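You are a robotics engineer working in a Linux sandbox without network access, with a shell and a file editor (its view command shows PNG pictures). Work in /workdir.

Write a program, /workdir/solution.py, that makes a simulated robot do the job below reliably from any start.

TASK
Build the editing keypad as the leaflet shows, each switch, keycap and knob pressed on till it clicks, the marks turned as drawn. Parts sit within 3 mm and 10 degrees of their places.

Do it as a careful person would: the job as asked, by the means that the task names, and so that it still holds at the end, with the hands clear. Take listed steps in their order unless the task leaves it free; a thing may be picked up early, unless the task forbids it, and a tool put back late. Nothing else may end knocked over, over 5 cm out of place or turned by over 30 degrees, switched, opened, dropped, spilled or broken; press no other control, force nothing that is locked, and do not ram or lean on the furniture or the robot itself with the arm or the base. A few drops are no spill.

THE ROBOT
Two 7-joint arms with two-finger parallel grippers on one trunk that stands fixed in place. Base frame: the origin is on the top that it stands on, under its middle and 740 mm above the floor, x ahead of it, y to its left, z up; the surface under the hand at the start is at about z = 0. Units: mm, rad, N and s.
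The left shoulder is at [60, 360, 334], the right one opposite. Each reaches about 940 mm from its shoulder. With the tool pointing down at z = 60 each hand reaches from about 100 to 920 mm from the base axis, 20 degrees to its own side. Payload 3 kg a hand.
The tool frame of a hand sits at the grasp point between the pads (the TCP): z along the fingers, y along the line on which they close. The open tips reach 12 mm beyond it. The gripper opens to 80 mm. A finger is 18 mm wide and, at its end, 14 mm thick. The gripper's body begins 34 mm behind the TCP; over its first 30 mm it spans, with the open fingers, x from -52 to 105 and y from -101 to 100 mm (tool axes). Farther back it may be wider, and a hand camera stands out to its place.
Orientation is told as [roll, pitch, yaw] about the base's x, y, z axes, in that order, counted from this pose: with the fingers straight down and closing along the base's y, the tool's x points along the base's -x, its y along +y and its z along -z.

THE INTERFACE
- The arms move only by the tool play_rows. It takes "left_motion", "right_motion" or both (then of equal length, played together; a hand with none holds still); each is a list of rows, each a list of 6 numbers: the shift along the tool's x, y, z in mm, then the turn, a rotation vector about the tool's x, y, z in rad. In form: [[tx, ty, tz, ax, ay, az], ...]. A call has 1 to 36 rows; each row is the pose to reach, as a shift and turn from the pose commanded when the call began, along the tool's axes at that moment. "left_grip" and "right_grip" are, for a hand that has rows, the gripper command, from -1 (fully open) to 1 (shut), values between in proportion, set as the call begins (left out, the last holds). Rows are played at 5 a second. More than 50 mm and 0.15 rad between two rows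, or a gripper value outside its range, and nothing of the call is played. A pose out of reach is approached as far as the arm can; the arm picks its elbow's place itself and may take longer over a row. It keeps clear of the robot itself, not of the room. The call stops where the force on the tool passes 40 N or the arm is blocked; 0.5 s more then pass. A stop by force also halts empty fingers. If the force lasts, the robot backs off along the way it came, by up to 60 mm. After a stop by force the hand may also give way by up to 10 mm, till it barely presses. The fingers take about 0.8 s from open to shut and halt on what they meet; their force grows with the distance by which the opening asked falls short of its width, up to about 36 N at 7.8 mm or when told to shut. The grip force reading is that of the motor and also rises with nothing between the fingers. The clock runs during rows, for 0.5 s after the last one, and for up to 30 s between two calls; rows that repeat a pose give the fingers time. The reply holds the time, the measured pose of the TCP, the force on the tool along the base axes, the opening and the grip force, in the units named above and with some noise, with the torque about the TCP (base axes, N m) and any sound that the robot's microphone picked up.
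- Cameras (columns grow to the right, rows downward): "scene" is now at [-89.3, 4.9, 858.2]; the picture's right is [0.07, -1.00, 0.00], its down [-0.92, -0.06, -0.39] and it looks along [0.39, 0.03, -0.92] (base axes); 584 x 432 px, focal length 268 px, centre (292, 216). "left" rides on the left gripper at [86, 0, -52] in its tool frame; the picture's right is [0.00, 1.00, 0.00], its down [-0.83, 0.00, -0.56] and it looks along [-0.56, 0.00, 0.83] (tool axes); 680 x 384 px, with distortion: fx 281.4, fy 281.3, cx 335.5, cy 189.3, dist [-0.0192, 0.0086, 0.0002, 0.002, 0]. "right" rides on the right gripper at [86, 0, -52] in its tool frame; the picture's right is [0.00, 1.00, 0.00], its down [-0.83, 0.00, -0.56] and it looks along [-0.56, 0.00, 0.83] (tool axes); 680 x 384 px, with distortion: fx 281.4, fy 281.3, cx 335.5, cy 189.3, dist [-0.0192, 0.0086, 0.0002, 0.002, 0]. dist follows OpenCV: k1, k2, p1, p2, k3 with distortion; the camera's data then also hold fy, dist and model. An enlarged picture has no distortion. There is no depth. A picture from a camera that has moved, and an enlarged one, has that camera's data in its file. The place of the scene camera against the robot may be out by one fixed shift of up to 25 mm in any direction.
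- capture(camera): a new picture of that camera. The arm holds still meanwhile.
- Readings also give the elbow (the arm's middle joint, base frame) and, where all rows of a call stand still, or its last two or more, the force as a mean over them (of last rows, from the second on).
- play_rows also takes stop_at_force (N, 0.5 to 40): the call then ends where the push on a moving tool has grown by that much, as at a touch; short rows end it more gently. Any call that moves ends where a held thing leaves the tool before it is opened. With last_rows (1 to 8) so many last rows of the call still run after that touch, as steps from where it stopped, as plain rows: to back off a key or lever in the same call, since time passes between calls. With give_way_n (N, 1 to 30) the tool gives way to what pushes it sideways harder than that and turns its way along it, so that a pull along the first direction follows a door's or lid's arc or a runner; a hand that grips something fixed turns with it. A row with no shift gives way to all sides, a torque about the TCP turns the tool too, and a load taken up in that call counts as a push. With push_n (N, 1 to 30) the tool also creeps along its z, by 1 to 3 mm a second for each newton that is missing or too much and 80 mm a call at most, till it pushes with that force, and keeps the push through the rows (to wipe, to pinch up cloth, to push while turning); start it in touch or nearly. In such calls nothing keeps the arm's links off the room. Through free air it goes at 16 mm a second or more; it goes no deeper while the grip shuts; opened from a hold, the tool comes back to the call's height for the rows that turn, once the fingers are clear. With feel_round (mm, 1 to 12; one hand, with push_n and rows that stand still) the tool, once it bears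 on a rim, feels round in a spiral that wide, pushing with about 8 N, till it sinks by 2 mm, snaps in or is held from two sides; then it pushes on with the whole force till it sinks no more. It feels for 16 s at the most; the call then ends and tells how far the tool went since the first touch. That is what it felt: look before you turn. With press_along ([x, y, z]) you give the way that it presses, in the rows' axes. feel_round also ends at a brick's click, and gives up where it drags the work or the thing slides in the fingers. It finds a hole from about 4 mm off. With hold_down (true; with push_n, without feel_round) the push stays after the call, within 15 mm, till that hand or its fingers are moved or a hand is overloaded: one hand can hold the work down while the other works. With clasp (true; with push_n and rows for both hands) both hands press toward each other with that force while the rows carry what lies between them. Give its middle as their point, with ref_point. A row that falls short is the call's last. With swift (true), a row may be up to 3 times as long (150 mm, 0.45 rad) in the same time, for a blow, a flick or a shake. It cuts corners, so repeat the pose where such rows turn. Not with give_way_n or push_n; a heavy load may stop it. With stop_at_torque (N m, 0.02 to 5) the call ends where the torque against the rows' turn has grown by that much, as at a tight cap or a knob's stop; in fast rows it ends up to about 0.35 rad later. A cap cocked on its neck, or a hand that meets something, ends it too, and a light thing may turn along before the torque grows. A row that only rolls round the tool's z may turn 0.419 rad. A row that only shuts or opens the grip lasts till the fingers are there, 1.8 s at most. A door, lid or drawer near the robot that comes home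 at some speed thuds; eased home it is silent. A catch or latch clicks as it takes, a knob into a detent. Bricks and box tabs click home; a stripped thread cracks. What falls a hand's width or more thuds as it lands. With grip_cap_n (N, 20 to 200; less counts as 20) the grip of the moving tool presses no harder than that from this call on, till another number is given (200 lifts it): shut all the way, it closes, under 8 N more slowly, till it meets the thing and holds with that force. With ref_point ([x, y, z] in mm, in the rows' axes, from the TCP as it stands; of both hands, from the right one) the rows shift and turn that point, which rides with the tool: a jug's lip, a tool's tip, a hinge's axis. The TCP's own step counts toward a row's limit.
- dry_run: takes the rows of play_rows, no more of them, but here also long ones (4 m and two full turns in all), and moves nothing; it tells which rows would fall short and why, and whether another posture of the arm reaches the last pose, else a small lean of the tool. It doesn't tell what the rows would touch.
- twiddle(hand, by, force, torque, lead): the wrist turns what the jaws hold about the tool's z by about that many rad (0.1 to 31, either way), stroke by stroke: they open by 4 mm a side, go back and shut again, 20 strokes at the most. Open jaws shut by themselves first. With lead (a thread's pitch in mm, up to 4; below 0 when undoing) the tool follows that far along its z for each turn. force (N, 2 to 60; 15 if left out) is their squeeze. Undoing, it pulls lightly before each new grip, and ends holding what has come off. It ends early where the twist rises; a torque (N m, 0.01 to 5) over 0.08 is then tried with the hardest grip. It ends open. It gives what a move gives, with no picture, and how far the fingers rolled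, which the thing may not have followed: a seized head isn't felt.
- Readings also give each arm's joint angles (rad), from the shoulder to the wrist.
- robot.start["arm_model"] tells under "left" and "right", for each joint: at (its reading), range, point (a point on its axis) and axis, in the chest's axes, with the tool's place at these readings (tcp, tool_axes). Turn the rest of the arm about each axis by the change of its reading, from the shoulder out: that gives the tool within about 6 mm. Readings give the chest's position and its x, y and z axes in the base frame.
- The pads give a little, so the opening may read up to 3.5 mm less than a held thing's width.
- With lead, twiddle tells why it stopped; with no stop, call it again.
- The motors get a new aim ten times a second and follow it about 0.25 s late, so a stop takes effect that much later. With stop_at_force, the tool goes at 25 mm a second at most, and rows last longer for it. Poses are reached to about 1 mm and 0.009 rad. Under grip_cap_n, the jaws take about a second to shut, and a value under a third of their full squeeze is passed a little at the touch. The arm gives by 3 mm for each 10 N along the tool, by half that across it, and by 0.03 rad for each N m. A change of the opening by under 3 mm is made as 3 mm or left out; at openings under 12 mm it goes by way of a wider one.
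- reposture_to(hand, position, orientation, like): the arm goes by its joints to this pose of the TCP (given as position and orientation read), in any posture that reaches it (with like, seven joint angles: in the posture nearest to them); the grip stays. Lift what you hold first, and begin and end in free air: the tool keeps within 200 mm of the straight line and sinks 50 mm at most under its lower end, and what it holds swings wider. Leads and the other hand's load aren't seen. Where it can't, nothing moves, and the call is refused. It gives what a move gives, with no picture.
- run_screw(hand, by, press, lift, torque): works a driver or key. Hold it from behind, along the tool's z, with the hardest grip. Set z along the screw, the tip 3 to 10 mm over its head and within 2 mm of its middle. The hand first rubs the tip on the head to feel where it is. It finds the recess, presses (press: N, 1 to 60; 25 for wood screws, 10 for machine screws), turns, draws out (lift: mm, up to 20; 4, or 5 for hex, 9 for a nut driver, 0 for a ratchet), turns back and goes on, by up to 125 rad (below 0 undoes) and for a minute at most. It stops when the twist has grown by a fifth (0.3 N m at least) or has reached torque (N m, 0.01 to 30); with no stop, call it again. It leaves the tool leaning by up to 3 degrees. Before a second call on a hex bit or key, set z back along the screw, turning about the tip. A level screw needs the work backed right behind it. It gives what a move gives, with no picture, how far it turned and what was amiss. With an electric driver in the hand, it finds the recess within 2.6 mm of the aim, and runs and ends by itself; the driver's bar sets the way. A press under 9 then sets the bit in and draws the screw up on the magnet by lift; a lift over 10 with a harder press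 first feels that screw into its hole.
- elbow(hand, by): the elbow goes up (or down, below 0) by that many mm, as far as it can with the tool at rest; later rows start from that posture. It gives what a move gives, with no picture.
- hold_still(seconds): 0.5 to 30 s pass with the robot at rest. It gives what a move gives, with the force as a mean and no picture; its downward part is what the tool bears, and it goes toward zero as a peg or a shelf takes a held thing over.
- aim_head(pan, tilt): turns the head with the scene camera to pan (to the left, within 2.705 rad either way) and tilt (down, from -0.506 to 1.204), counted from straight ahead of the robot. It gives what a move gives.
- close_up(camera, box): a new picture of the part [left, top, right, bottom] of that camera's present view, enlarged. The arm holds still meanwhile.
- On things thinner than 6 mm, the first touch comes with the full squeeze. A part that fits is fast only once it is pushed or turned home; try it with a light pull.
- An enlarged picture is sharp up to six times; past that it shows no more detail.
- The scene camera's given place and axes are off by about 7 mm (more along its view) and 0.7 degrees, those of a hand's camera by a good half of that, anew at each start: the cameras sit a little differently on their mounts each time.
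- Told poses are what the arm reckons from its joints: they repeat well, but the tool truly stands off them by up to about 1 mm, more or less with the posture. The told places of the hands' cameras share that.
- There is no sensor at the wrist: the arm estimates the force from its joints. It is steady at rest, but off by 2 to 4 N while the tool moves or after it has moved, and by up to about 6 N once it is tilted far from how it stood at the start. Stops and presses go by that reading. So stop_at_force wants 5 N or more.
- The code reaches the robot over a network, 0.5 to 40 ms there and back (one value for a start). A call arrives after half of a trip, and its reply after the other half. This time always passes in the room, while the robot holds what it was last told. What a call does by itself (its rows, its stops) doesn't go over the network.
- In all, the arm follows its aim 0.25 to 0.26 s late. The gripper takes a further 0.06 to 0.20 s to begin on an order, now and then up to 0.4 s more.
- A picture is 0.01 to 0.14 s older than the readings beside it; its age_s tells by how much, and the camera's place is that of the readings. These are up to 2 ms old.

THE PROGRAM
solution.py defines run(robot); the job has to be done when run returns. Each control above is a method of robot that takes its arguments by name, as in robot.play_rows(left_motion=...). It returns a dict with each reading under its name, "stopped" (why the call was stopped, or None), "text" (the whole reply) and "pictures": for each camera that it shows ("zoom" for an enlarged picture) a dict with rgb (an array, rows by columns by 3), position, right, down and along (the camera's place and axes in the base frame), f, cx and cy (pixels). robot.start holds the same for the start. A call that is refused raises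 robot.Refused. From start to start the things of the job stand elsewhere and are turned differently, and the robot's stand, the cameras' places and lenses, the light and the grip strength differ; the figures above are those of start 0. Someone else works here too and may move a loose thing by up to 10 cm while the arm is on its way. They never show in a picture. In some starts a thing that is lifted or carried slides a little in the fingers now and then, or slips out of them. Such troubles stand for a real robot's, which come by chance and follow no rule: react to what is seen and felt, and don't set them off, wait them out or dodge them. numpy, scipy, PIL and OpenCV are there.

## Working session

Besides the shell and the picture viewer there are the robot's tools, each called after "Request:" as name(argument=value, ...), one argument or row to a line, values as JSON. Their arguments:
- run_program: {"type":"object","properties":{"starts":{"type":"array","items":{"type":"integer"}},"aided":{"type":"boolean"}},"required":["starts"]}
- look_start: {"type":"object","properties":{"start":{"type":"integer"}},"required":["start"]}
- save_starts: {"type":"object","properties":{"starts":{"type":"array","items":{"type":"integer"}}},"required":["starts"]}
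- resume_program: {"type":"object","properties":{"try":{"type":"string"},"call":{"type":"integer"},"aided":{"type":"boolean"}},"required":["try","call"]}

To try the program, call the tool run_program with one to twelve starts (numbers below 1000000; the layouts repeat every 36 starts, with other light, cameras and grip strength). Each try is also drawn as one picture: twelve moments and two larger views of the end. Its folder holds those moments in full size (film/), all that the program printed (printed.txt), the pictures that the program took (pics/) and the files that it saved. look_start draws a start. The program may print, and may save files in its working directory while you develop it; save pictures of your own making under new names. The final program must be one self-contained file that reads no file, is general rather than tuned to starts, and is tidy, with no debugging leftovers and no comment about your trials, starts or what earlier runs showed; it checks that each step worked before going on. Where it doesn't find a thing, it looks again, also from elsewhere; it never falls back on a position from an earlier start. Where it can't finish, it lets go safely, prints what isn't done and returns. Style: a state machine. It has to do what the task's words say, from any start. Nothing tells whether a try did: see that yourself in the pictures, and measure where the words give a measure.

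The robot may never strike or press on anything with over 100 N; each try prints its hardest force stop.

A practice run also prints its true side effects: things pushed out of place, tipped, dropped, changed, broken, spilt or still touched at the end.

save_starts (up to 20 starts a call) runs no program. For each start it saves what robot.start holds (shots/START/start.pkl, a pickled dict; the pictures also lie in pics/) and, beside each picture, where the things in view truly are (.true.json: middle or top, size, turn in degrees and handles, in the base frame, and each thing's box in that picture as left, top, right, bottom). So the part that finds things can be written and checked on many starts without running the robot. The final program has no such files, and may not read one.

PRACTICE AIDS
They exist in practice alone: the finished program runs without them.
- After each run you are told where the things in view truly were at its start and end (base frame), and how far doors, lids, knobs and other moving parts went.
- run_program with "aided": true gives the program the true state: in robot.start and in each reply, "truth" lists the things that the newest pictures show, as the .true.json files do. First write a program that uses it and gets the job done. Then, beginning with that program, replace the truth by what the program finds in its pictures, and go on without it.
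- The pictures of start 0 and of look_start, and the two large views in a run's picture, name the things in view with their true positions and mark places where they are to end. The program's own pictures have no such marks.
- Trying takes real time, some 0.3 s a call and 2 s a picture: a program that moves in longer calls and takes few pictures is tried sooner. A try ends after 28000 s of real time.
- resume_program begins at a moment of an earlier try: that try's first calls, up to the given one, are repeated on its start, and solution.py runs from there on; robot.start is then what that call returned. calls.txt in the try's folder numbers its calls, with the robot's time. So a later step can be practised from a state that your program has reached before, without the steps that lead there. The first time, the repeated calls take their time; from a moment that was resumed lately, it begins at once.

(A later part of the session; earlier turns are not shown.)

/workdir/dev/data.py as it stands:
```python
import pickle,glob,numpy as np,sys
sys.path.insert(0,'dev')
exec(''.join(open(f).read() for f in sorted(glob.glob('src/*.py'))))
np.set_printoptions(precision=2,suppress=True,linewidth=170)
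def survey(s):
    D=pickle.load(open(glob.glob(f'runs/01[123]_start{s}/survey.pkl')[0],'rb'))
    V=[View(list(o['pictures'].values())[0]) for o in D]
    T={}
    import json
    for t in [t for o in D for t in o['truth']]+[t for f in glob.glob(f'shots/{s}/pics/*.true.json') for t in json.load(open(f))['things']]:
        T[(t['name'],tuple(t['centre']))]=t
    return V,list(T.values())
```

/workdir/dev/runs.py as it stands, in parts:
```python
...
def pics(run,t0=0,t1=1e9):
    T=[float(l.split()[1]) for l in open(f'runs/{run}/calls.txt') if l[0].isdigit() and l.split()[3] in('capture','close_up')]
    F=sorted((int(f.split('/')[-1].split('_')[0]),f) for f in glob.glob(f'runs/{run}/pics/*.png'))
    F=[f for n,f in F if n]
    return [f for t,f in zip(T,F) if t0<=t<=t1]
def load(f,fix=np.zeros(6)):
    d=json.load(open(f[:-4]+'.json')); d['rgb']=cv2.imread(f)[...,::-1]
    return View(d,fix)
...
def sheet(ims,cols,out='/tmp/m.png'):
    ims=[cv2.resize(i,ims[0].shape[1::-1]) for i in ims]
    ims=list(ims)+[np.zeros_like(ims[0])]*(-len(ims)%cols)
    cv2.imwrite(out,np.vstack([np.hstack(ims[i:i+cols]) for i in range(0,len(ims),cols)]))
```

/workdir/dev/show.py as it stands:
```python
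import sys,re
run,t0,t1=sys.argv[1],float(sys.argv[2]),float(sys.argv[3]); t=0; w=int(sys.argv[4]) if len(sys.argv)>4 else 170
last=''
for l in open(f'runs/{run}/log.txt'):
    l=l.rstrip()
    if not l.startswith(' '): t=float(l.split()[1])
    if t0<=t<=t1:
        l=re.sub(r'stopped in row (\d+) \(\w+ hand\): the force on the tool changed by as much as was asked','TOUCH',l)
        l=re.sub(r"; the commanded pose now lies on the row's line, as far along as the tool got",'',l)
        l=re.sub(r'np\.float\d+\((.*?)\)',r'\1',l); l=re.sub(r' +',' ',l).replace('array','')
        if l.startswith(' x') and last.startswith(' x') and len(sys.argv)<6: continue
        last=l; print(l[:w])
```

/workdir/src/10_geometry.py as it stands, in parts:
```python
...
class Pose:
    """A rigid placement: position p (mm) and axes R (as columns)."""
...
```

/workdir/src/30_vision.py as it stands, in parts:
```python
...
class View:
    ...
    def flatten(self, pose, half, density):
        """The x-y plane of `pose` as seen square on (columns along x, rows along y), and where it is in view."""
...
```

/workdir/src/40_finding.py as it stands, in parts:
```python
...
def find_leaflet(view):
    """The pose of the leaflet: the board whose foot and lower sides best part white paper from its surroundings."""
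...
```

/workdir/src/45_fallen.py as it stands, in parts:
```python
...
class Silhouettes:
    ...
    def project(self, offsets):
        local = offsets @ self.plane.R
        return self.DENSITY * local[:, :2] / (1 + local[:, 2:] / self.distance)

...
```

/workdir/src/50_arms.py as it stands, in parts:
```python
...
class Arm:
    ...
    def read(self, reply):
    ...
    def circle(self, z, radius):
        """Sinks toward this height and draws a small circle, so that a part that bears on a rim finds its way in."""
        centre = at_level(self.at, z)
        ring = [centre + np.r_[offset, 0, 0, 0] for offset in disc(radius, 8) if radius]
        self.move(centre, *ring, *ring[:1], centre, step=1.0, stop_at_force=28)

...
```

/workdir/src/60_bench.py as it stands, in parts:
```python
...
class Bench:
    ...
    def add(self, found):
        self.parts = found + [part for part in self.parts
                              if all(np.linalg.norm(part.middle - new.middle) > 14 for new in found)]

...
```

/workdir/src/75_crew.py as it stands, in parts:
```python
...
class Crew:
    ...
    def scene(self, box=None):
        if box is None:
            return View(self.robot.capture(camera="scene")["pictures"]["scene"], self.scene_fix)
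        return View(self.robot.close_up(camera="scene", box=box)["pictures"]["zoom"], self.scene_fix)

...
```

```bash
cd /workdir; python dev/brief.py 'runs/027_start*' odd | cut -c1-330
```

```text
== runs/027_start12
 <find_case> <survey> <search> S
108 x21 l yell(259,160,-0.3)>Non z0.4 w17.0
139 l swit(259,237,0.3)>Non z0.2 w14.6 <DROP> <search> S S E[sw z1.0 t76 0.89]
170 x3 l swit(270,53,-0.5)>Non z-0.1 w32.6 <lose> <search> S E[sw z3.6 t88 0.48] S S E[sw z35.9 t84 0.3] E[sw z-3.7 t112 0.19] E[sw z18.7 t70 0.21] S S E[sw z-5.0 t134 0.17] E[sw z-5.7 t139 0.54] S S S S S E[sw z8.2 t45 0.46] E[sw z4 t134 0.25] E[sw z5.0 t131 0.27] E[sw z9.2 t93 0.37] S S S S <ASTRAY> S E[sw z5.2 t80 0.3] <!!> E
== runs/027_start37
 <find_case> <survey>
46 l case(128,-121)>Non <slide> z0.2 w49.6
160 l swit(146,89)>s3 z-0.4 w14.4 h0.7,-0.6/1.0 T3.4 <!!> H-0.7* a0.3/1.0
226 l swit(393,272)>s5 z-1.0 w14.4 <FORCED> <DROP> <search> S
278 l swit(448,265)>s6 z0.1 w14.4 h0.5,-0.7/1.0 T0.5 C0.7 C3.5 H-0.8* a0.5/1.0 <ASTRAY>
310 x30 r swit(284,238)>Non z-0.7 w14.4
425 r swit(141,232,-0.5)>Non z0.1 w14.4
476 r gree(313,-118)>gre z-0.1 w17.2 <FORCED> <DROP> <search> S
513 r whit(375,-93)>whi z-0.5 w0.0 <lose> <search> S E[wh z11.1 t121 0.04]
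662 l purp(445,66,-0.3)>Non z0.6 w16.8
709 l oran(212,-333,-0.5)>Non z0.3 w16.8
754 l blac(499,-256,0.3)>Non z1.6 w17.2
826 l knob(302,152)>k2 z0.4 w21.2 <FORCED> <DROP> <search> S S E[kn z24.0 t178 0.86]
861 x2 l knob(135,-105,-0.5)>Non z-0.3 w20.8 <search> S E[kn z0.6 t89 0.91]
892 x3 l knob(327,-111,-0.5)>Non z-0.2 w20.8
914 l knob(379,-101)>k2 z0.1 w20.8 <FORCED> <DROP> <search> S S E[kn z22.9 t176 0.86]
942 x3 l knob(220,-122,-0.6)>Non z-0.2 w20.8 <search> S E[kn z-0.2 t87 0.91]
982 x3 l knob(323,-125,-0.5)>Non z0.2 w21.2
1004 l knob(380,-131)>k2 z-0.5 w21.2 h0.4,-0.3/1.0 T2.0 P2.6 C4.1 P15.4* a0.6/0.8 <finish> end 1039.10
== runs/027_start39
 <find_case> <survey>
106 r swit(306,376)>s3 z-0.6 w14.3 <FORCED> <DROP> <search> S
314 x19 r swit(52,133,0.3)>Non z-0.1 w14.6
378 l swit(476,413)>Non z0.1 w14.3
501 l red(278,-188)>red z-0.1 w17.0 <FORCED> <DROP> <search> S
539 l pink(392,215)>pin z0.1 w17.0 <FORCED> <DROP> <search> S
558 l pink(351,139)>pin z0.1 w17.0 <FORCED> <DROP> <search> S
667 r yell(138,-17,-0.3)>Non z-0.4 w17.0
720 r knob(358,-129)>k1 z0.3 w20.7 <FORCED> <DROP> <search> S S E[kn z23.9 t3 0.89]
747 x3 r knob(234,21)>Non z-0.8 w21.1
790 r knob(361,307)>k2 z0.3 w21.1 h0.8,0.6/1.0 T4.4 P12.9* a0.9/0.8 <finish> end 811.70
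== runs/027_start40
 <find_case> <survey> <search> S <search> S S
94 x1 l swit(375,319)>s3 z2.9 w13.3 h1.2,-1.9/1.0 T0.5 C0.8 C1.2 C1.7 <!!> C1.5 h0.1,-0.8/1.0 T3.8 H-2.6* a0.8/1.0
259 x6 r swit(192,203)>s2 z-0.1 w14.5 <FORCED> <DROP> <search> S S E[sw z24.6 t1 0.91]
296 x3 r swit(303,232)>Non z0.0 w14.5
349 r swit(360,425,-0.3)>Non z-0.4 w14.5
369 r swit(310,-9)>s6 z0.2 w14.5 <FORCED> <DROP> <search> S S E[sw z24.3 t2 0.82]
395 x3 r swit(291,147)>Non z-0.1 w14.5
445 x27 r swit(386,464,0.8)>Non <!!> <lose> <search> S
483 x3 l swit(392,470)>Non z2.0 w13.3
551 r swit(261,474,-0.5)>Non
554 x6 r swit(257,473,0.6)>Non z0.6 w14.5 <DROP> <search> <ASTRAY> S S E[sw z-0.2 t75 0.5] E[sw z-8.3 t64 0.2] S S E[sw z-5.0 t29 0.24] S S S S S S <ASTRAY> S S S S E[sw z5.5 t103 0.48] S S S S S S S S S S E[sw z28.2 t79 0.49] S S S S S S S E[sw z-0.3 t114 0.5] S S E[sw z27.7 t67 0.38] <search> S S E[sw z0.1 t76 0.51] E[sw z-5.8
== runs/027_start41
 <find_case> <survey>
251 r swit(288,278)>s7 z-0.6 w14.6 h-0.0,-0.4/1.0 T0.8 C3.4 <!!> H-0.8* a0.2/1.0
313 r swit(131,234,-0.5)>Non z0.0 w14.6
334 r swit(341,140)>s9 z-0.4 w14.6 <FORCED> <DROP> <search> S
460 r oran(255,112)>ora z0.0 w17.4 <FORCED> <DROP> <search> S
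507 r pink(417,-301)>pin z0.0 w17.4 <FORCED> <DROP> <search> S S E[pi z24.3 t106 0.87]
542 x3 r pink(277,-46,-0.6)>Non <ASTRAY> z3.1 w22.7 <DROP> <search> S S E[pi z0.0 t106 0.88]
573 x3 r pink(329,-125)>Non z-0.5 w18.5
598 r pink(344,132)>pin z-0.3 w17.4 <FORCED> <DROP> <search> S
701 l purp(132,-221,-0.5)>Non z0.1 w17.1
749 l whit(179,-257,-0.3)>Non z0.5 w17.1
794 l knob(314,83)>k1 z0.0 w21.3 <FORCED> <DROP> <search> S
834 l knob(216,337,0.8)>Non z-0.0 w21.0
853 l knob(350,161)>k2 z0.0 w21.0 h-0.2,-0.2/1.0 T2.3 P16.0* a1.5/0.8 <finish> end 875.10
== runs/027_start45
 <find_case> <survey>
43 r swit(327,196)>s1 z1.9 w13.3 <FORCED> <DROP> <search> S
196 r swit(265,262)>s5 z0.3 w14.5 <FORCED> <DROP> <search> S S E[sw z23.7 t138 0.91]
222 x3 r swit(255,2,-0.5)>Non z0.0 w14.8 <search> S E[sw z0.2 t48 0.87]
263 x3 r swit(400,-168)>Non z-0.0 w15.0
385 r swit(232,288,-0.3)>Non z-0.2 w14.5
404 r swit(389,228)>s8 z0.0 w14.5 <DROP> <search> S S E[sw z23.7 t0 0.87]
427 x3 r swit(286,91)>Non z-0.1 w14.5
471 r swit(166,293,-0.6)>Non z0.1 w14.5
491 r swit(389,229)>s9 <!!> z1.0 w13.3 h0.5,0.9/0.7 T-0.5 C-0.4 C-0.5 C3.5 H0.1* a0.9/1.0
586 r blue(344,-166)>blu z0.1 w17.2 <FORCED> <DROP> <search> S S E[bl z23.5 t105 0.86]
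612 x3 r blue(304,125,-0.5)>Non z1.1 w18.4 <ASIDE>
717 r gree(460,60)>gre z-0.2 w17.2 <ASIDE>
829 l red(107,90,-0.3)>Non z-0.4 w16.9
849 l red(310,-109)>red z-0.3 w17.2 <FORCED> <DROP> <search> S S S E[re z24.1 t106 0.91] <survey>
903 x6 r red(292,86,0.8)>Non z-0.7 w17.2
962 r knob(425,181)>k1 z-0.3 w21.1 <FORCED> <DROP> <search> S S E[kn z-1.2 t90 0.8]
989 x3 r knob(442,66)>Non z1.2 w21.1
1038 r knob(242,339,-0.3)>Non z-0.7 w21.1
1056 r knob(391,229)>k2 z-0.6 w21.3 <FORCED> <DROP> <search> S S S E[kn z23.9 t2 0.87]
1092 x6 r knob(268,18)>Non z0.2 w20.8
1116 r knob(309,-111)>k2 z-0.2 w21.1 h0.0,1.2/1.0 T4.3 P12.5* a0.2/0.8 <finish> end 1135.90
== runs/027_start46
 <find_case> <survey>
88 r swit(321,344)>s2 <GONE> <lose> <search> S E[sw z-7.5 t107 0.19]
218 r swit(423,280)>s5 z-0.6 w14.4 h1.2,-0.1/1.0 T0.5 C0.5 <!!> C3.4 H-0.3* a0.1/1.0
248 r swit(428,41)>s6 z-0.4 w14.4 h0.8,-0.2/1.0 T0.8 C0.9 <!!> C3.7 H-0.5* a0.3/1.0
278 l swit(370,422)>s7 z0.4 w14.4 <FORCED> <DROP> <search> S
368 l swit(232,325,0.6)>Non z-0.3 w14.4
394 l swit(378,260)>s8 z-0.2 w14.4 <FORCED> <DROP> <search> S S E[sw z24.4 t1 0.93]
428 x3 l swit(284,142)>Non z-0.1 w14.4
476 l swit(192,384,0.8)>Non z0.2 w0.0 <lose> <search> S <ASTRAY> E[sw z-9.2 t173 0.66]
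518 x2 l swit(181,423,0.8)>Non z0.7 w0.0 <lose> <search> S E[sw z-2.6 t166 0.82]
572 l swit(160,455,0.8)>Non z0.2 w14.4
673 l purp(270,-123)>pur z-0.2 w17.1 <FORCED> <DROP> <search> S S E[pu z0.5 t106 0.89]
707 l purp(265,-70,-0.5)>Non z-0.3 w17.5
824 l oran(373,89)>ora z0.1 w17.1 <FORCED> <DROP> <search> S
902 r gree(319,-76)>gre z-0.2 w17.1 <FORCED> <DROP> <search> S S E[gr z-0.9 t176 0.94]
935 x3 r gree(367,43,-0.5)>Non z-0.1 w17.5 <search> S E[gr z-0.1 t106 0.98]
970 x3 r gree(373,-132,-0.5)>Non z-0.3 w17.5
1014 r knob(250,-79)>k1 z0.0 w21.3 <FORCED> <DROP> <search> S
1059 r knob(456,-127)>k2 z0.1 w20.9 h-0.3,0.1/1.0 T1.9 P13.4* a0.5/0.9 <finish> end 1082.10
== runs/027_start49
 <find_case> <survey> <search> S S E[kn z-11.6 t54 0.18] S
142 x25 r case(224,85)>Non <slide> z0.2 w49.8
167 r swit(273,292)>s1 z0.2 w14.7 <FORCED> <DROP> <search> S
336 r swit(181,314,-0.5)>Non z0.7 w14.5 <DROP> <search> S S E[sw z0.2 t77 0.89]
369 x3 r swit(303,57,-0.3)>Non z-0.4 w14.7
417 r swit(216,338,-0.3)>Non z-0.6 w14.5
438 r swit(320,-32)>s7 z0.6 w14.5 <FORCED> <DROP> <search> S S E[sw z24.3 t76 0.89]
470 x3 r swit(203,104,-0.5)>Non z-0.3 w14.9
518 x2 r swit(15,193,-0.5)>Non z0.0 w14.7
542 r swit(318,-31)>s8 z-0.4 w14.5 <DROP> <search> S
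592 r swit(43,118,-0.3)>Non z-0.3 w14.7
717 r blue(208,-107)>blu z0.9 w17.2 <FORCED> <DROP> <search> S S E[bl z23.9 t106 0.94]
744 x2 r blue(196,130,-0.5)>Non z0.4 w25.0 <lose> <search> S E[bl z23.9 t2 0.99]
776 x2 r blue(195,138,-0.5)>Non z2.1 w33.4 <lose> <search> S E[bl z23.9 t1 1.0]
812 x5 r blue(182,137)>Non z0.0 w17.2
834 r blue(251,-29)>blu z0.1 w17.2 <FORCED> <DROP> <search> S S E[bl z23.3 t3 1.0]
859 x3 r blue(234,47)>Non z0.5 w17.2
877 r blue(251,-29)>blu z-0.5 w17.2 <FORCED> <DROP> <search> S S E[bl z24.2 t107 0.94]
902 x3 r blue(228,124,-0.3)>Non z0.2 w17.8
1016 l purp(377,83)>Non z0.6 w17.2
1067 l pink(38,-158,-0.5)>Non z0.6 w17.2
1124 r whit(104,-169,0.6)>Non z0.2 w17.0
1163 r knob(311,198)>k1 z0.2 w21.2 <FORCED> <DROP> <search> S S E[kn z25.7 t60 0.48] E[kn z22.6 t175 0.81]
1199 x6 r knob(283,126,-0.5)>Non z0.6 w20.8 <search> S E[kn z-0.3 t84 0.79]
1230 x3 r knob(341,-34,0.8)>Non z1.6 w21.2
1278 r knob(109,-19,-0.3)>Non z-0.3 w21.2
1298 r knob(250,-41)>k2 z-0.2 w21.2 <FORCED> <DROP> <search> S S
1326 r knob(230,18)>k2 z0.0 w21.2 h-0.3,0.0/1.0 T2.2 P16.5* a1.1/0.8 <finish> end 1348.20
```

```bash
cd /workdir && python dev/show.py 027_start12 108 235 200 all | grep -v "^ *x \|choose\|take\|carry" | cut -c1-200 | head -50; grep "ASTRAY\|stopped in\|block" runs/027_start12/log.txt | cut -c1-330 | head -12
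```

```text
 JOB left yellow keycap [258.85 160.32 15.4 3.82 -0.3 ] -> None [268.13 50.7 15.4 -0.36 -0.3 ] 1
approach 116.60
 seen [-0.98 -1.45 -0. ] 1.00
 creep [0.63 0.13 0.4 ] [-0.14 0.17 0.11]
 gripped 0.40 17.00
set_down 131.30
 creep [ 1.57 -0.1 -0.3 ] [ 0.15 -0.34 0.47]
 . left 136.00 TOUCH None [269.5 50.5 15.3] [0.7 0.2 2.5] 17.00
 set down [271.96 49.58 4.92] [('yellow keycap', ([272.94, 49.56, 0. ]))]
 JOB left switch [259.04 237.44 18.63 0.16 0.35] -> None [259.3 -11.87 18.63 -1.93 0.35] 1
approach 146.50
 seen [ 0.63 -1. 0. ] 0.99
 creep [0.93 0.56 0.27] [ 0. -0.46 -0. ]
 gripped 0.17 14.60
 . left 157.00 stopped in row 9 (left hand): the held thing left the tool; the commanded pose is now the measured one None [260.2 109.3 67.9] [ 0.7 -0.1 0.6] 0.00
mishap 157.00
 MISHAP 0.00 [260.1 109.4 67.9]
search 159.20
 case [138.89 194.76 0.7 ] -110.41 [-0.55 -0.28 0.22]
 suspects []
 suspects [(0.45, 244, 45, 8), (0.07, 316, 93, 8), (0.07, 280, 69, 8), (0.07, 164, 93, 8), (0.06, 332, 185, 8), (0.05, 388, 61, 8)]
 odd 0.35033506
 odd 0.31657338
 odd 0.3215308
 examined [244.1 45.4 8. ] [244.1 45.4 5. ] [('switch', ([242.28, 43.72, 9.31]), 1.0, 76, 0.89)]
 JOB left switch [269.55 52.84 17.51 -1.35 -0.5 ] -> None [257.7 -16.87 15.57 -1.93 0.83] 1
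approach 170.10
 creep [-0.35 -0.14 0.09] [-0.08 -0.06 0.07]
 gripped -0.11 32.60
lose 191.80
search 191.80
 case [139.03 194.57 0.78] -110.37 [ 0.14 -0.19 0.09]
 suspects [(1.0, 242, 43, 9)]
 odd 0.038558375
 odd 0.07828332
 odd 0.03368445
 examined [242.28 43.72 9.31] [263.28 40.72 24.31] [('switch', ([270.28, 48.24, 12.45]), 3.6, 88, 0.48)]
 suspects [(0.1, 110, 15, 8), (0.08, 110, -20, 8), (0.07, 314, 95, 8), (0.07, 162, 91, 8), (0.04, 346, 167, 8), (0.03, 266, -44, 8)]
 suspects [(0.21, 163, 138, 34), (0.17, 187, 126, 8), (0.16, 143, 102, 34), (0.13, 143, 286, 34), (0.13, 219, 286, 8), (0.12, 163, 86, 8)]
 odd 0.048563834
 odd 0.015839564
 odd 0.08565995
 examined [163.03 138.57 34. ] [184.03 123.57 55. ] [('switch', ([178.48, 132.9 , 44.36]), 35.9, 84, 0.3)]
 odd 0.09505498
 odd 0.08529608
 odd 0.09337517
 examined [187.03 126.57 8. ] [181.03 105.57 -1. ] [('switch', ([173.45, 98.73, 4.36]), -3.7, 112, 0.19)]
 odd 0.105013214
 odd 0.035799783
 odd 0.10135621
   . left 136.00 stopped in row 5 (left hand): the force on the tool changed by as much as was asked; the commanded pose now lies on the row's line, as far along as the tool got None [269.5  50.5  15.3] [0.7 0.2 2.5] 17.00
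   . left 157.00 stopped in row 9 (left hand): the held thing left the tool; the commanded pose is now the measured one None [260.2 109.3  67.9] [ 0.7 -0.1  0.6] 0.00
   ASTRAY [ 1.72  0.1   5.    0.01 -0.01 -0.01] [ 0.87  0.47  0.03  1.97 -0.02  0.72 -1.79] {'stopped': None, "left joints allow a turn about the tool's z of": [2.443, -4.363]}
   . left 497.90 stopped in row 8 (left hand): the force on the tool passed its limit at 40 N (the readings are from after the stop); the commanded pose is now the measured one None [ 527.  -145.1   93.8] [ 1.1  0.7 -0.2] 79.90
   . right 1472.30 stopped in row 13 (right hand): the arm was blocked (hand on something outside); the commanded pose is now the measured one None [ 540.6 -467.6   91.3] [ 0.2 -0.3 -0.1] 79.90
   . right 1474.90 stopped in row 11 (right hand): the force on the tool passed its limit at 40 N (the readings are from after the stop); the commanded pose is now the measured one None [ 539.3 -480.1   89.7] [-1.8 -0.3 -1.1] 79.90
   . right 1478.10 stopped in row 14 (right hand): the force on the tool passed its limit at 40 N (the readings are from after the stop); the commanded pose is now the measured one None [ 549.1 -475.4   90.7] [-0.9 -1.6 -1.4] 79.90
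   ASTRAY [11.4  -0.58  3.54  0.01 -0.08  0.08] [ 0.1   0.33 -0.31  2.37  0.07  0.48 -0.96] {'stopped': None, "right joints allow a turn about the tool's z of": [3.665, -2.967], 'hardest press of base, trunk or arm so far': '42 N', 'stops so far': '4, the hardest at 40 N'}
   . right 1482.00 stopped in row 2 (right hand): the force on the tool passed its limit at 53 N (the readings are from after the stop); the commanded pose is now the measured one None [ 544.9 -482.1   92.4] [-4.6 -2.4 -3.9] 79.90
   . left 2319.80 stopped in row 6 (left hand): the force on the tool passed its limit at 40 N (the readings are from after the stop); the commanded pose is now the measured one None [ 529.2 -237.1   95.2] [ 0.  -0.5  0.4] 79.90
   . left 2320.70 stopped in row 3 (left hand): the force on the tool passed its limit at 40 N (the readings are from after the stop); the commanded pose is now the measured one None [ 530.2 -236.4   94.6] [-2.4  1.9  2.1] 79.90
   . left 2321.90 stopped in row 4 (left hand): the force on the tool passed its limit at 40 N (the readings are from after the stop); the commanded pose is now the measured one None [ 529.6 -242.2   96.4] [ 0.6 -0.5  0.2] 79.90
```

```bash
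cd /workdir && cat > /tmp/v.py <<'E'
exec(open('/workdir/dev/runs.py').read())
ims=[]
for run in ['027_start12','027_start40','027_start46','027_start49']:
    f=sorted(glob.glob(f'runs/{run}/pics/*scene.png'))[1]
    v=load(f); im=cv2.imread(f)
    for p in [(527,-145,0),(540,-470,0),(0,0,0),(600,-460,0),(600,600,0)]:
        cv2.circle(im,tuple(map(int,v.project(p))),3,(0,0,255),-1)
    ims.append(im)
sheet(ims,2)
E
python /tmp/v.py; python dev/show.py 027_start12 480 500 200 all | tail -8; python dev/show.py 027_start12 1455 1473 200 all | tail -8
```

```text
(no output)
```

View /tmp/m.png

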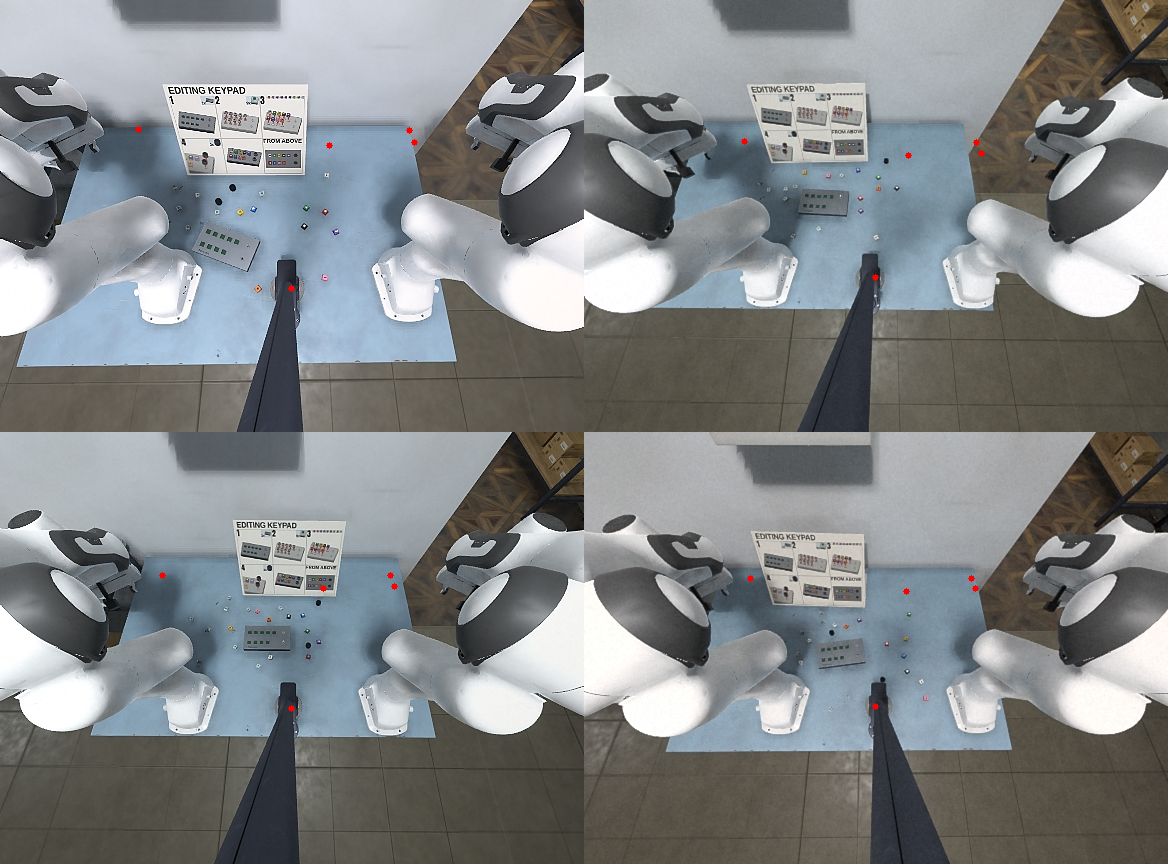

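```bash
cd /workdir && cat > /tmp/v.py <<'E'
exec(open('/workdir/dev/runs.py').read())
seen=set();ims=[]
for r in sorted(glob.glob('runs/02*_start*'))[::-1]:
    s=int(r.split('start')[1])%36
    if s in seen: continue
    F=sorted(glob.glob(f'{r}/pics/*scene.png'))
    if len(F)<2: continue
    seen.add(s)
    v=load(F[1]); L=find_leaflet(v)
    im,ok=v.flatten(Pose((L.p[0]+200,100,0)),(120,700),0.5)
    # blueness falls at the table's back edge
    b=(im[...,2]-im[...,0])/(im.sum(2)+10)
    xs=[]
    for y0 in(-330,-250,480,540):
        y=L.p[1]*0+y0; row=int((y-100+700)*0.5); pr=ndimage.gaussian_filter1d(b[row-8:row+8].mean(0),1.5,order=1)
        xs.append(int((pr.argmin()-60)*2+200))
    row=ndimage.gaussian_filter1d(b[:,:25].mean(1),1.5,order=1)
    print(s,L.p[:2].round(),round(np.degrees(L.yaw),1),xs,'right edge',row[:150].argmax()*2-600)
E
python /tmp/v.py
```

```text
13 [446. 260.] -1.4 [218, 218, 288, 300] right edge -484
10 [491.  12.] -0.2 [218, 220, 222, 222] right edge -512
9 [516.  44.] -0.0 [204, 206, 208, 210] right edge -522
5 [484.   9.] 4.1 [238, 238, 244, 244] right edge -584
4 [493. 245.] 1.7 [220, 220, 294, 306] right edge -410
3 [474. 131.] 3.3 [228, 228, 230, 230] right edge -498
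1 [517. -31.] 1.3 [232, 126, 220, 220] right edge -418
12 [400. 163.] 0.0 [226, 226, 216, 216] right edge -464
7 [529. 189.] 0.2 [206, 208, 216, 216] right edge -428
6 [501. 150.] 2.8 [224, 222, 216, 216] right edge -438
2 [524. 186.] 0.4 [202, 204, 204, 212] right edge -416
16 [493.  25.] 1.7 [230, 228, 220, 218] right edge -552
14 [452.  86.] -1.6 [236, 232, 232, 230] right edge -528
8 [503.  59.] -2.1 [210, 210, 220, 220] right edge -532
11 [535.  12.] -0.8 [206, 206, 210, 210] right edge -406
0 [500.  89.] -1.7 [214, 214, 210, 208] right edge -552
15 [441.  35.] 2.7 [216, 214, 208, 208] right edge -566
```

```bash
cd /workdir && python dev/brief.py runs/027_start40 | tail -8 | cut -c1-900; python dev/show.py 027_start40 94 135 200 all | grep -v "^ *x \|choose\|take\|carry" | cut -c1-160 | head -12; python dev/show.py 027_start40 445 640 200 all | grep -v "^ *x \|choose\|take\|carry" | cut -c1-190 | head -60
```

```text
369 r swit(310,-9)>s6 z0.2 w14.5 <FORCED> <DROP> <search> S S E[sw z24.3 t2 0.82]
395 x3 r swit(291,147)>Non z-0.1 w14.5
416 r swit(300,-10)>s6 z0.0 w14.5 h1.2,-0.5/1.0 T1.1 C1.2 C4.1 H-0.9* a0.4/1.0
445 x27 r swit(386,464,0.8)>Non <!!> <lose> <search> S
483 x3 l swit(392,470)>Non z2.0 w13.3
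509 r swit(309,-9)>s7 z0.1 w14.5 h1.5,-0.3/1.0 T0.8 C0.7 C3.9 H-1.0* a0.1/1.0
551 r swit(261,474,-0.5)>Non
554 x6 r swit(257,473,0.6)>Non z0.6 w14.5 <DROP> <search> <ASTRAY> S S E[sw z-0.2 t75 0.5] E[sw z-8.3 t64 0.2] S S E[sw z-5.0 t29 0.24] S S S S S S <ASTRAY> S S S S E[sw z5.5 t103 0.48] S S S S S S S S S S E[sw z28.2 t79 0.49] S S S S S S S E[sw z-0.3 t114 0.5] S S E[sw z27.7 t67 0.38] <search> S S E[sw z0.1 t76 0.51] E[sw z-5.8 t74 0.22] E[sw z-3.2 t97 0.19] S E[sw z52.8 t174 0.24] E[sw z16.9 t176 0.38] E[sw z29.9 t158 0.17] E[sw z16.5 t169 0.73] <survey> <survey> <survey> <finish> end 1230.30
approach 101.30
 seen [-3.26 -2.7 0. ] 0.99
 creep [0.72 0.11 1.3 ] [-0.17 0.06 0.13]
 gripped 2.90 13.30
aim 113.50
 held [ 1.22 -0.03 -1.88] [-0.2 -0.15 -0.83] 1.00 1.00 [ 0.84 -0.03 17.32]
 case [298.16 188.5 2.12] -92.60 [-1.87 -0.35 -0.21]
 creep [-0.12 0.58 0.26] [ 0. 0.4 -0.1]
press 116.80
 . left 118.20 TOUCH None [320.1 209. 42.9] [-0.4 1. -0.8] 13.10
 touch 0.54 False 2.60
 circle 0.84 False [-2.3 0.2 12. ] [-0.02 0.36]
check 445.10
 after [-0.05 0.35 0. ] -0.13 0.96
 JOB right switch [386.23 464.28 18.81 4.25 0.85] -> None [304.01 -9.7 18.81 3.09 0.85] 1
approach 445.10
 seen [-0.19 0.02 -0. ] 0.97
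 . right 456.10 stopped in row 4 (right hand): the arm was blocked (forearm on something outside); the commanded pose is now the measured one None [390.8 465.3 40.5] [-1.3 -0.1 -1.2] 23.00
lose 458.30
search 458.30
 case [299.33 191.33 0. ] -92.98 [ 0.29 0.25 -0.57]
 suspects [(1.0, 388, 469, 7)]
 JOB left switch [392.26 469.88 16.3 -0.47 0. ] -> None [310. -10. 16.3 -1.62 0. ] 1
approach 487.10
 seen [-0.22 -2.77 0. ] 1.00
 creep [-0.04 0.3 0.7 ] [ 0. 0.11 -0.04]
 gripped 2.00 13.30
set_down 501.80
 creep [-0.2 -0.3 -0.2] [ 0.11 0.11 -0.11]
 . left 506.10 TOUCH None [309.8 -10.6 18.9] [0. 1.1 0.4] 13.30
 set down [309.81 -9.96 8.45] [('switch', ([309.48, -9.47, 0. ]))]
 JOB right switch [309.48 -9.47 16.3 1.52 0. ] -> switch 7 [278.8 239.21 40.3 1.52 0. ] 1
approach 519.70
 seen [ 0.97 3.81 -0. ] 0.99
 creep [ 0.25 -0.03 0.1 ] [ 0.06 -0.06 0.13]
 gripped 0.10 14.50
aim 531.90
 held [ 1.51 0.82 -0.26] [ 0.2 -0.22 -0.27] 1.00 0.99 [ 1.54 0.82 16.14]
 case [299.34 191.31 0.42] -92.98 [ 0. -0.02 0.42]
 creep [-0.17 0.11 0.24] [0.11 0. 0.1 ]
press 535.10
 . right 536.70 TOUCH None [278.9 240.6 39.8] [ 0.1 -0.6 1.3] 14.50
 touch 0.76 False 2.60
 circle 0.66 False [-1.5 -3.8 7.8] [-0.2 -0.29]
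 circle 3.86 False [-0.3 -3.6 2.6] [-0.5 -0.89]
push_home 543.50
 . right 549.20 TOUCH snap [280.2 241.2 46.8] [0.5 0.2 1. ] 0.00
 home -0.97 True [0.5 0.2 1. ]
check 551.00
 after [ 0.09 -0.05 0. ] -0.18 0.96
 JOB right switch [260.67 474.28 19.08 1.82 -0.5 ] -> None [299.79 -13.99 19.08 1.52 -0.5 ] 1
approach 551.00
 seen [-3.12 -0.71 0. ] 1.00
 JOB right switch [256.72 473.45 19.2 -1.54 0.6 ] -> None [300.21 -6.01 19.2 1.52 0.6 ] 3
approach 554.50
 seen [ 0.03 -0.57 -0. ] 0.98
 creep [ 0.35 -0.88 0.5 ] [-0.23 0.23 -0.08]
 gripped 0.60 14.50
 . right 573.00 stopped in row 4 (right hand): the held thing left the tool; the commanded pose is now the measured one None [257.4 471.8 68.6] [-1.6 1.1 -1.7] 0.00
mishap 573.00
 MISHAP 0.00 [257.4 471.9 68.6]
search 575.30
 ASTRAY [-22.37 -0.09 32.92 -0. 0. -0. ] [ 0.72 1.32 1.04 1.13 -1.18 0.63 -3. ] {'stopped': None, 'right hand out of reach, approached as far as the arm can': 'row 4 (row 4: the arm would me
 case [299.41 191.65 -0.03] -93.02 [ 0.07 0.34 -0.45]
 suspects []
 suspects [(0.32, 253, 475, 8), (0.2, 321, 455, 8), (0.14, 321, 343, 8), (0.06, 229, 483, 8), (0.06, 381, 539, 8)]
 odd 0.21792082
 odd 0.15297167
 odd 0.24599284
 examined [253.4 475.9 8. ] [247.4 475.9 -1. ] [('switch', ([244.62, 478.65, 8.33]), -0.2, 75, 0.5)]
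 odd 0.22116195
 odd 0.18853524
```

```bash
cd /workdir && for s in 40 45 46 12 37 39 41 49; do echo == $s; grep  "fix\|agreed" runs/027_start$s/log.txt | cut -c1-120 | grep -v "agreed \[[0-9.]*\]" | paste - - | sed 's/  */ /g'; done; sed -n 1,40p runs/027_start40/log.txt | grep -v "^ *x" | cut -c1-150; python - <<'E'
import json
for s in (40,45):
    import glob
    print(open(f'/workdir/runs/027_start{s}/calls.txt').readline())
E
```

```text
== 40
 agreed [0.81, 0.29, 0.86, 0.33]	 fix left 4 [-0.54 2.59 12.66] [ 0.19 0.05 -0.03] [300.12 188.3 1.24] -92.59 0.02
 agreed [1.0, 0.99, 0.94, 0.99, 0.99, 0.85]	 fix right 6 [-3.77 1.11 -0.56] [ 0.15 -0. 0.1 ] [298.72 191.36 0.31] -92.59 0.01
== 45
 agreed [1.0, 0.59, 1.0, 0.97, 0.41, 0.9]	 fix right 6 [-3.69 1.12 -0.28] [-0.01 0.32 -0.26] [290.42 54.78 -0.57] -96.30 0.02
 agreed [0.99, 0.99, 1.0]	 fix left 3 [-3.78 4.48 -5.23] [ 0.12 -0.08 -0.04] [291.74 60.37 0.11] -99.84 0.02
== 46
 agreed [1.0, 0.99, 0.99, 0.99, 0.91, 0.93]	 fix right 6 [-1.99 2.81 -2.98] [-0.32 0.11 -0.15] [280.04 90.89 -0.08] -89.78 0.01
 agreed [0.99, 0.95, 0.82, 0.88, 0.95, 0.98]	 fix left 6 [ 0.58 2.89 -3.85] [ 0.11 -0.11 -0.17] [285.21 91.78 0.43] -91.23 0.00
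== 12
 agreed [1.0, 0.83, 0.71, 0.99, 1.0, 0.87]	 fix right 6 [ 0.64 0.1 -1.22] [-0.11 -0.41 0.21] [138.55 194.82 0. ] -110.53 0.03
 agreed [0.98, 1.0, 1.0, 1.0, 1.0]	 fix left 5 [ 4.1 -0.99 -1.57] [ 0.1 -0.51 0.34] [139.44 195.04 0.48] -110.42 0.02
== 37
 agreed [0.99, 0.92, 0.97, 0.95, 1.0]	 fix left 5 [3.97 2.99 5.08] [-0.33 0.2 -0.14] [169.73 -67.59 0.26] -127.39 0.01
 agreed [1.0, 1.0, 0.94, 0.98, 0.9, 0.99]	 fix left 6 [4.2 3.15 5.08] [-0.26 0.12 -0. ] [183.32 -81.83 0.38] -126.80 0.01
 agreed [0.99, 0.82, 0.99, 0.95, 0.93, 0.98]	 fix right 6 [0.78 2.15 5.75] [ 0.21 0.41 -0.17] [183.38 -84.27 -0.04] -127.63 0.02
== 39
 agreed [0.99, 1.0, 0.99, 1.0, 0.89, 0.96]	 fix right 6 [ 1.73 -1.07 1.7 ] [0.27 0.37 0.34] [291.5 53.26 -0.09] 170.01 0.05
 agreed [0.96, 0.89, 0.8, 0.86, 0.47, 0.48]	 fix left 6 [ 0.91 3.66 -6.43] [ 0.02 -0.1 -0.01] [290.47 52.67 -0.16] 169.69 0.03
== 41
 agreed [1.0, 0.94, 0.99, 1.0, 0.94, 0.97]	 fix left 6 [ 0.3 -0.94 2.8 ] [0.07 0.1 0.33] [219.76 -44.55 0.51] 161.69 0.02
 agreed [1.0, 0.96, 0.96, 0.96, 0.96, 0.96]	 fix right 6 [ 2.83 1.86 -4.26] [-0.27 0.04 0. ] [220.96 -45.17 0.38] 162.14 0.01
== 49
 agreed [1.0, 0.97, 1.0, 0.91, 0.85]	 fix right 5 [ 3.22 -1.27 4.08] [ 0.11 0.07 -0.29] [215.59 151.48 -0.08] -81.79 0.01
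 agreed [1.0, 1.0, 0.92, 1.0, 0.95, 1.0]	 fix left 6 [ 0.56 1.58 -0.02] [ 0.27 -0.19 0.17] [215.84 151.81 0.19] -82.51 0.00
 agreed [1.0, 0.98, 0.91, 1.0, 0.92, 0.88]	 fix right 6 [ 3.44 -1.53 3.87] [ 0.01 -0.06 -0.19] [229.55 136.32 0.07] -90.31 0.02
 agreed [1.0, 0.99, 1.0, 0.86, 0.91, 0.94]	 fix left 6 [ 0.35 1.8 -0.24] [ 0.29 -0.13 0.08] [228.68 131.82 0.35] -88.30 0.01
clear_view 0.00
find_case 6.80
    case [293.03 193.8   11.25] -92.71 [  1.37 -12.87  11.25]
    case [293.09 159.76  11.09] -92.54 [  0.06 -34.04  -0.16]
    case [297.7  190.58  13.69] -92.59 [ 4.61 30.83  2.6 ]
    case [302.38 196.11  12.26] -92.56 [ 4.67  5.53 -1.44]
    agreed [0.81, 0.29, 0.86, 0.33]
    fix left 4 [-0.54  2.59 12.66] [ 0.19  0.05 -0.03] [300.12 188.3    1.24] -92.59 0.02
    case [300.12 188.73   2.07] -92.59 [0.   0.44 0.83]
    agreed [0.99]
    scene [16.01 -6.86  0.15] [ 0.09  0.21 -0.42] leaflet [500.48 227.98   0.  ] 2.30
survey 48.30
    case [300.33 188.82   1.75] -92.69 [ 0.21  0.08 -0.32]
    parts [('white', 158, -20), ('switc', 162, 296), ('switc', 191, 202), ('red k', 325, 45), ('purpl', 269, 41), ('black', 374, -105), ('orang', 370,
choose 48.30
search 48.30
    case [299.97 188.83   2.29] -92.59 [-0.35  0.02  0.54]
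    suspects []
choose 66.50
search 66.50
    case [300.03 188.85   2.34] -92.61 [0.06 0.02 0.05]
    suspects []
    suspects [(np.float32(0.37), 108, 460, 8), (np.float32(0.19), 320, 452, 8), (np.float32(0.07), 332, 388, 8), (np.float32(0.07), 256, 468, 8), (np.
      odd 0.20729423
choose 93.60
  JOB left switch [374.64 319.09  16.3   -1.54   0.  ] -> switch 3 [322.   209.62  42.64  -1.62   0.  ] 1
approach 101.30
    seen [-3.26 -2.7   0.  ] 0.99
take 104.70
    creep [0.72 0.11 1.3 ] [-0.17  0.06  0.13]
    gripped 2.90 13.30
carry 110.50
aim 113.50
    held [ 1.22 -0.03 -1.88] [-0.2  -0.15 -0.83] 1.00 1.00 [ 0.84 -0.03 17.32]
    case [298.16 188.5    2.12] -92.60 [-1.87 -0.35 -0.21]
    creep [-0.12  0.58  0.26] [ 0.   0.4 -0.1]
press 116.80
   . left 118.20 stopped in row 4 (left hand): the force on the tool changed by as much as was asked; the commanded pose now lies on the row's line, a
    touch 0.54 False 2.60
1 1.4 s play_rows

1 1.2 s play_rows
```

```bash
cd /workdir && f(){ python dev/show.py "$@" 260 all | grep -v "^ *x \|choose" | cut -c1-260; echo; }; f 027_start41 542 562; f 027_start45 612 640 | head -16;  f 027_start45 717 745 | head -14; f 027_start37 296 312; f 027_start46 476 500 | head; f 027_start45 491 505 | head -8
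```

```text
 JOB right pink keycap [277.46 -46.31 40.88 3.81 -0.6 ] -> None [362.26 36.8 17.46 7.51 0.85] 1
approach 542.40
take 548.20
 creep [-0.16 -0.59 0.32] [-0. -0.4 0.24]
 ASTRAY [-4.33 -0.92 -0.76 -0.01 -0.01 -0. ] [ 0.98 0.42 -0.06 2.34 0.19 0.99 -3.05] {'stopped': None, "right joints allow a turn about the tool's z of": [5.585, -0.698], 'stops so far': '1, the hardest at 40 N'}
 gripped 3.12 22.70
carry 553.80
 . right 556.40 stopped in row 6 (right hand): the held thing left the tool; the commanded pose is now the measured one None [296.9 -28.1 70.8] [-1.8 0. 2. ] 0.00
mishap 556.40
 MISHAP 0.00 [296.9 -27.9 70.9]
search 558.60
 case [260.86 -15.17 0.75] 130.41 [38.7 34.33 0.24]
 suspects []
 suspects [(0.27, 328, -119, 8), (0.11, 352, -55, 34), (0.11, 372, -47, 8), (0.07, 336, -91, 8), (0.06, 300, 40, 8), (0.06, 292, 24, 34)]
 odd 0.23487574
 odd 0.28346112
 odd 0.16247939
 examined [ 328.9 -119.9 8. ] [ 331.9 -128.9 5. ] [('pink keycap', ([ 328.22, -125.76, 8.62]), 0.0, 106, 0.88)]

 JOB right blue keycap [303.8 125.32 39.95 -0.55 -0.5 ] -> None [388.69 222.97 15.95 -1.71 0.85] 1
approach 612.30
take 619.40
 creep [-0.3 -0.22 0.05] [ 0.18 -0.06 0.02]
 gripped 1.05 18.40
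carry 624.30
mishap 630.20
 MISHAP 18.30 [329.9 0.2 200.2]
carry 631.50
set_down 637.20
 creep [-0.12 0.37 0.46] [0.21 0.17 0.07]
 set down [399.71 290.09 12.26] [('blue keycap', ([393.51, 296.15, -0. ]))]

check 717.00
 after [ 0.01 0.37 -0. ] -0.30 1.00
 JOB right green keycap [460.22 60.07 13.3 0.16 0. ] -> green keycap [320.39 104.64 47.23 -1.74 0. ] 1
approach 717.00
 seen [ 0.65 -0.64 -0. ] 0.99
take 719.80
 creep [-0.18 0.46 -0.2 ] [-0. 0.17 0.1 ]
 gripped -0.20 17.20
carry 724.90
mishap 729.00
 MISHAP 17.20 [329.7 -0.4 199.7]
carry 730.20
set_down 733.20
 creep [1.22 0.63 0.27] [ 0.17 -0.11 -0.07]
push_home 302.90
 . left 308.00 TOUCH snap [208.8 -13.8 47.2] [-0.2 -0.4 5.8] 0.00
 home -0.75 True [-0.2 -0.4 5.8]
check 309.90
 after [-0.11 0.48 0. ] -0.19 0.96
 case [183.69 -89.09 3.86] -127.96 [ 0.7 -5.2 3.26]
 case [178.22 -84.08 4.03] -128.12 [-5.47 5.02 0.17]
 case [184.57 -86.97 5.77] -127.75 [ 6.35 -2.89 1.74]
 case [182.07 -89.48 1.73] -128.08 [-2.5 -2.52 -4.04]
 case [188.08 -84.2 3.75] -128.07 [6.01 5.29 2.02]
 case [184.68 -79.56 3.76] -128.03 [-3.4 4.64 0.01]
 agreed [0.99, 0.82, 0.99, 0.95, 0.93, 0.98]
 fix right 6 [0.78 2.15 5.75] [ 0.21 0.41 -0.17] [183.38 -84.27 -0.04] -127.63 0.02
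 ASTRAY [ 0.44 0.55 54. 0. 0.01 0. ] [ 1.91 0.18 -0.86 2.48 -2.88 -0.56 -0.06] {'stopped': None, 'right hand out of reach, approached as far as the arm can': 'row 4 (row 4: joint 5, 6 at its end (1 is at the shoulder); short by 18.0 mm and 0.0 rad)', "right jo
 JOB right switch [283.75 237.81 16.3 -0.42 0. ] -> None [370. 190. 16.3 2.48 0. ] 1

take 481.90
 creep [-0.14 -0.26 0.19] [ 0.06 0.17 -0.05]
 gripped 0.19 0.00
lose 490.30
search 490.30
 case [285.13 91.74 0.39] -91.19 [0.3 0.01 0.21]
 suspects [(1.0, 174, 359, 7)]
 odd 0.17041695
 ASTRAY [-0.63 3.72 -2.55 -0. 0. 0.01] [-0.89 -0.99 1.63 3.03 1.2 0.96 -1.57] {'stopped': None, "left joints allow a turn about the tool's z of": [2.094, 0.0], 'stops so far': '2, the hardest at 40 N'}
 odd 0.21956865
take 492.40
 creep [-0.4 0.07 0.3 ] [ 0. -0.17 0.03]
 . right 497.40 None thud [388.9 227.8 17.3] [-0.4 -2.4 4.1] 13.30
 gripped 1.00 13.30
carry 497.40
aim 501.30
 held [0.45 0.18 0.92] [-0.06 -0.16 0.09] 0.74 0.99 [ 0.58 0.18 18.21]
 case [287.56 59.04 -1.16] -97.93 [-0.41 0.42 -0.15]
```

```bash
cd /workdir && awk '/^carry 724.90/,/^set_down 733/' runs/027_start45/log.txt | cut -c1-230; awk '/^carry 624.30/,/^set_down 637/' runs/027_start45/log.txt | cut -c1-230; cat > /tmp/v.py <<'E'
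exec(open('/workdir/dev/runs.py').read())
P=pics('027_start41',515,566)
print(len(P))
sheet([cv2.imread(f) for f in P[-6:]],3)
im=cv2.imread('/tmp/m.png'); cv2.imwrite('/tmp/m.png',cv2.resize(im,None,fx=.7,fy=.7,interpolation=cv2.INTER_AREA))
E
python /tmp/v.py
```

```text
carry 724.90
      x right [320.39 104.64  47.23  -1.74   0.  ] 1 row 6, 7 (row 6: the arm would meet the robot's body; short by 2.0 mm and 0.576 rad; another posture of the arm reaches the last pose)
      x right [320.39 104.64  47.23  -1.74   0.  ] 3 row 7, 8, 10 (row 7: the arm would meet the robot's body; short by 0.0 mm and 0.367 rad; another posture of the arm reaches the last pose)
      x right [320.39 104.64  47.23  -1.74   0.  ] 6 row 8, 9, 10, 11 (row 8: joint 7 at its end (1 is at the shoulder); short by 2.0 mm and 0.82 rad; another posture of the arm reaches the last pose)
      x right [320.39 104.64  47.23  -1.74   0.  ] 1 row 5, 6, 7, 8 (row 5: the arm would meet the robot's body; short by 5.0 mm and 1.239 rad; another posture of the arm reaches the last pose)
      x right [320.39 104.64  47.23  -1.74   0.  ] 3 row 6, 7, 8, 11 (row 6: the arm would meet the robot's body; short by 0.0 mm and 1.117 rad; another posture of the arm reaches the last pose)
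      x right [320.39 104.64  47.23  -1.74   0.  ] 6 row 7, 8, 9, 10 (row 7: joint 7 at its end (1 is at the shoulder); short by 1.0 mm and 0.908 rad; another posture of the arm reaches the last pose)
mishap 729.00
    MISHAP 17.20 [329.7  -0.4 199.7]
carry 730.20
set_down 733.20
carry 624.30
      x right [388.69 222.97  15.95  -1.71   0.85] 1 row 5, 6, 7, 8 (row 5: the arm would meet the robot's body; short by 7.0 mm and 2.513 rad; another posture of the arm reaches the last pose)
      x right [388.69 222.97  15.95  -1.71   0.85] 3 row 6, 7, 8 (row 6: the arm would meet the robot's body; short by 0.0 mm and 2.129 rad; another posture of the arm reaches the last pose)
      x right [388.69 222.97  15.95  -1.71   0.85] 6 row 7, 8, 9, 10, 11 (row 7: the arm would meet the robot's body; short by 1.0 mm and 2.182 rad; another posture of the arm reaches the last pose)
      x right [388.69 222.97  15.95  -1.71   0.85] 1 row 5, 6 (row 5: joint 7 at its end (1 is at the shoulder); short by 6.0 mm and 0.908 rad; another posture of the arm reaches the last pose)
      x right [388.69 222.97  15.95  -1.71   0.85] 3 row 6 (row 6: joint 7 at its end (1 is at the shoulder); short by 0.0 mm and 0.803 rad; another posture of the arm reaches the last pose)
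      x right [388.69 222.97  15.95  -1.71   0.85] 6 row 7, 8, 9, 10 (row 7: joint 7 at its end (1 is at the shoulder); short by 1.0 mm and 0.89 rad; another posture of the arm reaches the last pose)
mishap 630.20
    MISHAP 18.30 [329.9   0.2 200.2]
      x right [388.57 222.12  17.24  -1.71   0.85] 1 row 5 (row 5: joint 7 at its end (1 is at the shoulder); short by 6.0 mm and 0.908 rad; another posture of the arm reaches the last pose)
      x right [388.57 222.12  17.24  -1.71   0.85] 3 row 6 (row 6: joint 7 at its end (1 is at the shoulder); short by 0.0 mm and 0.803 rad; another posture of the arm reaches the last pose)
      x right [388.57 222.12  17.24  -1.71   0.85] 6 row 7, 8, 9, 10 (row 7: joint 7 at its end (1 is at the shoulder); short by 1.0 mm and 0.89 rad; another posture of the arm reaches the last pose)
carry 631.50
set_down 637.20
7
```

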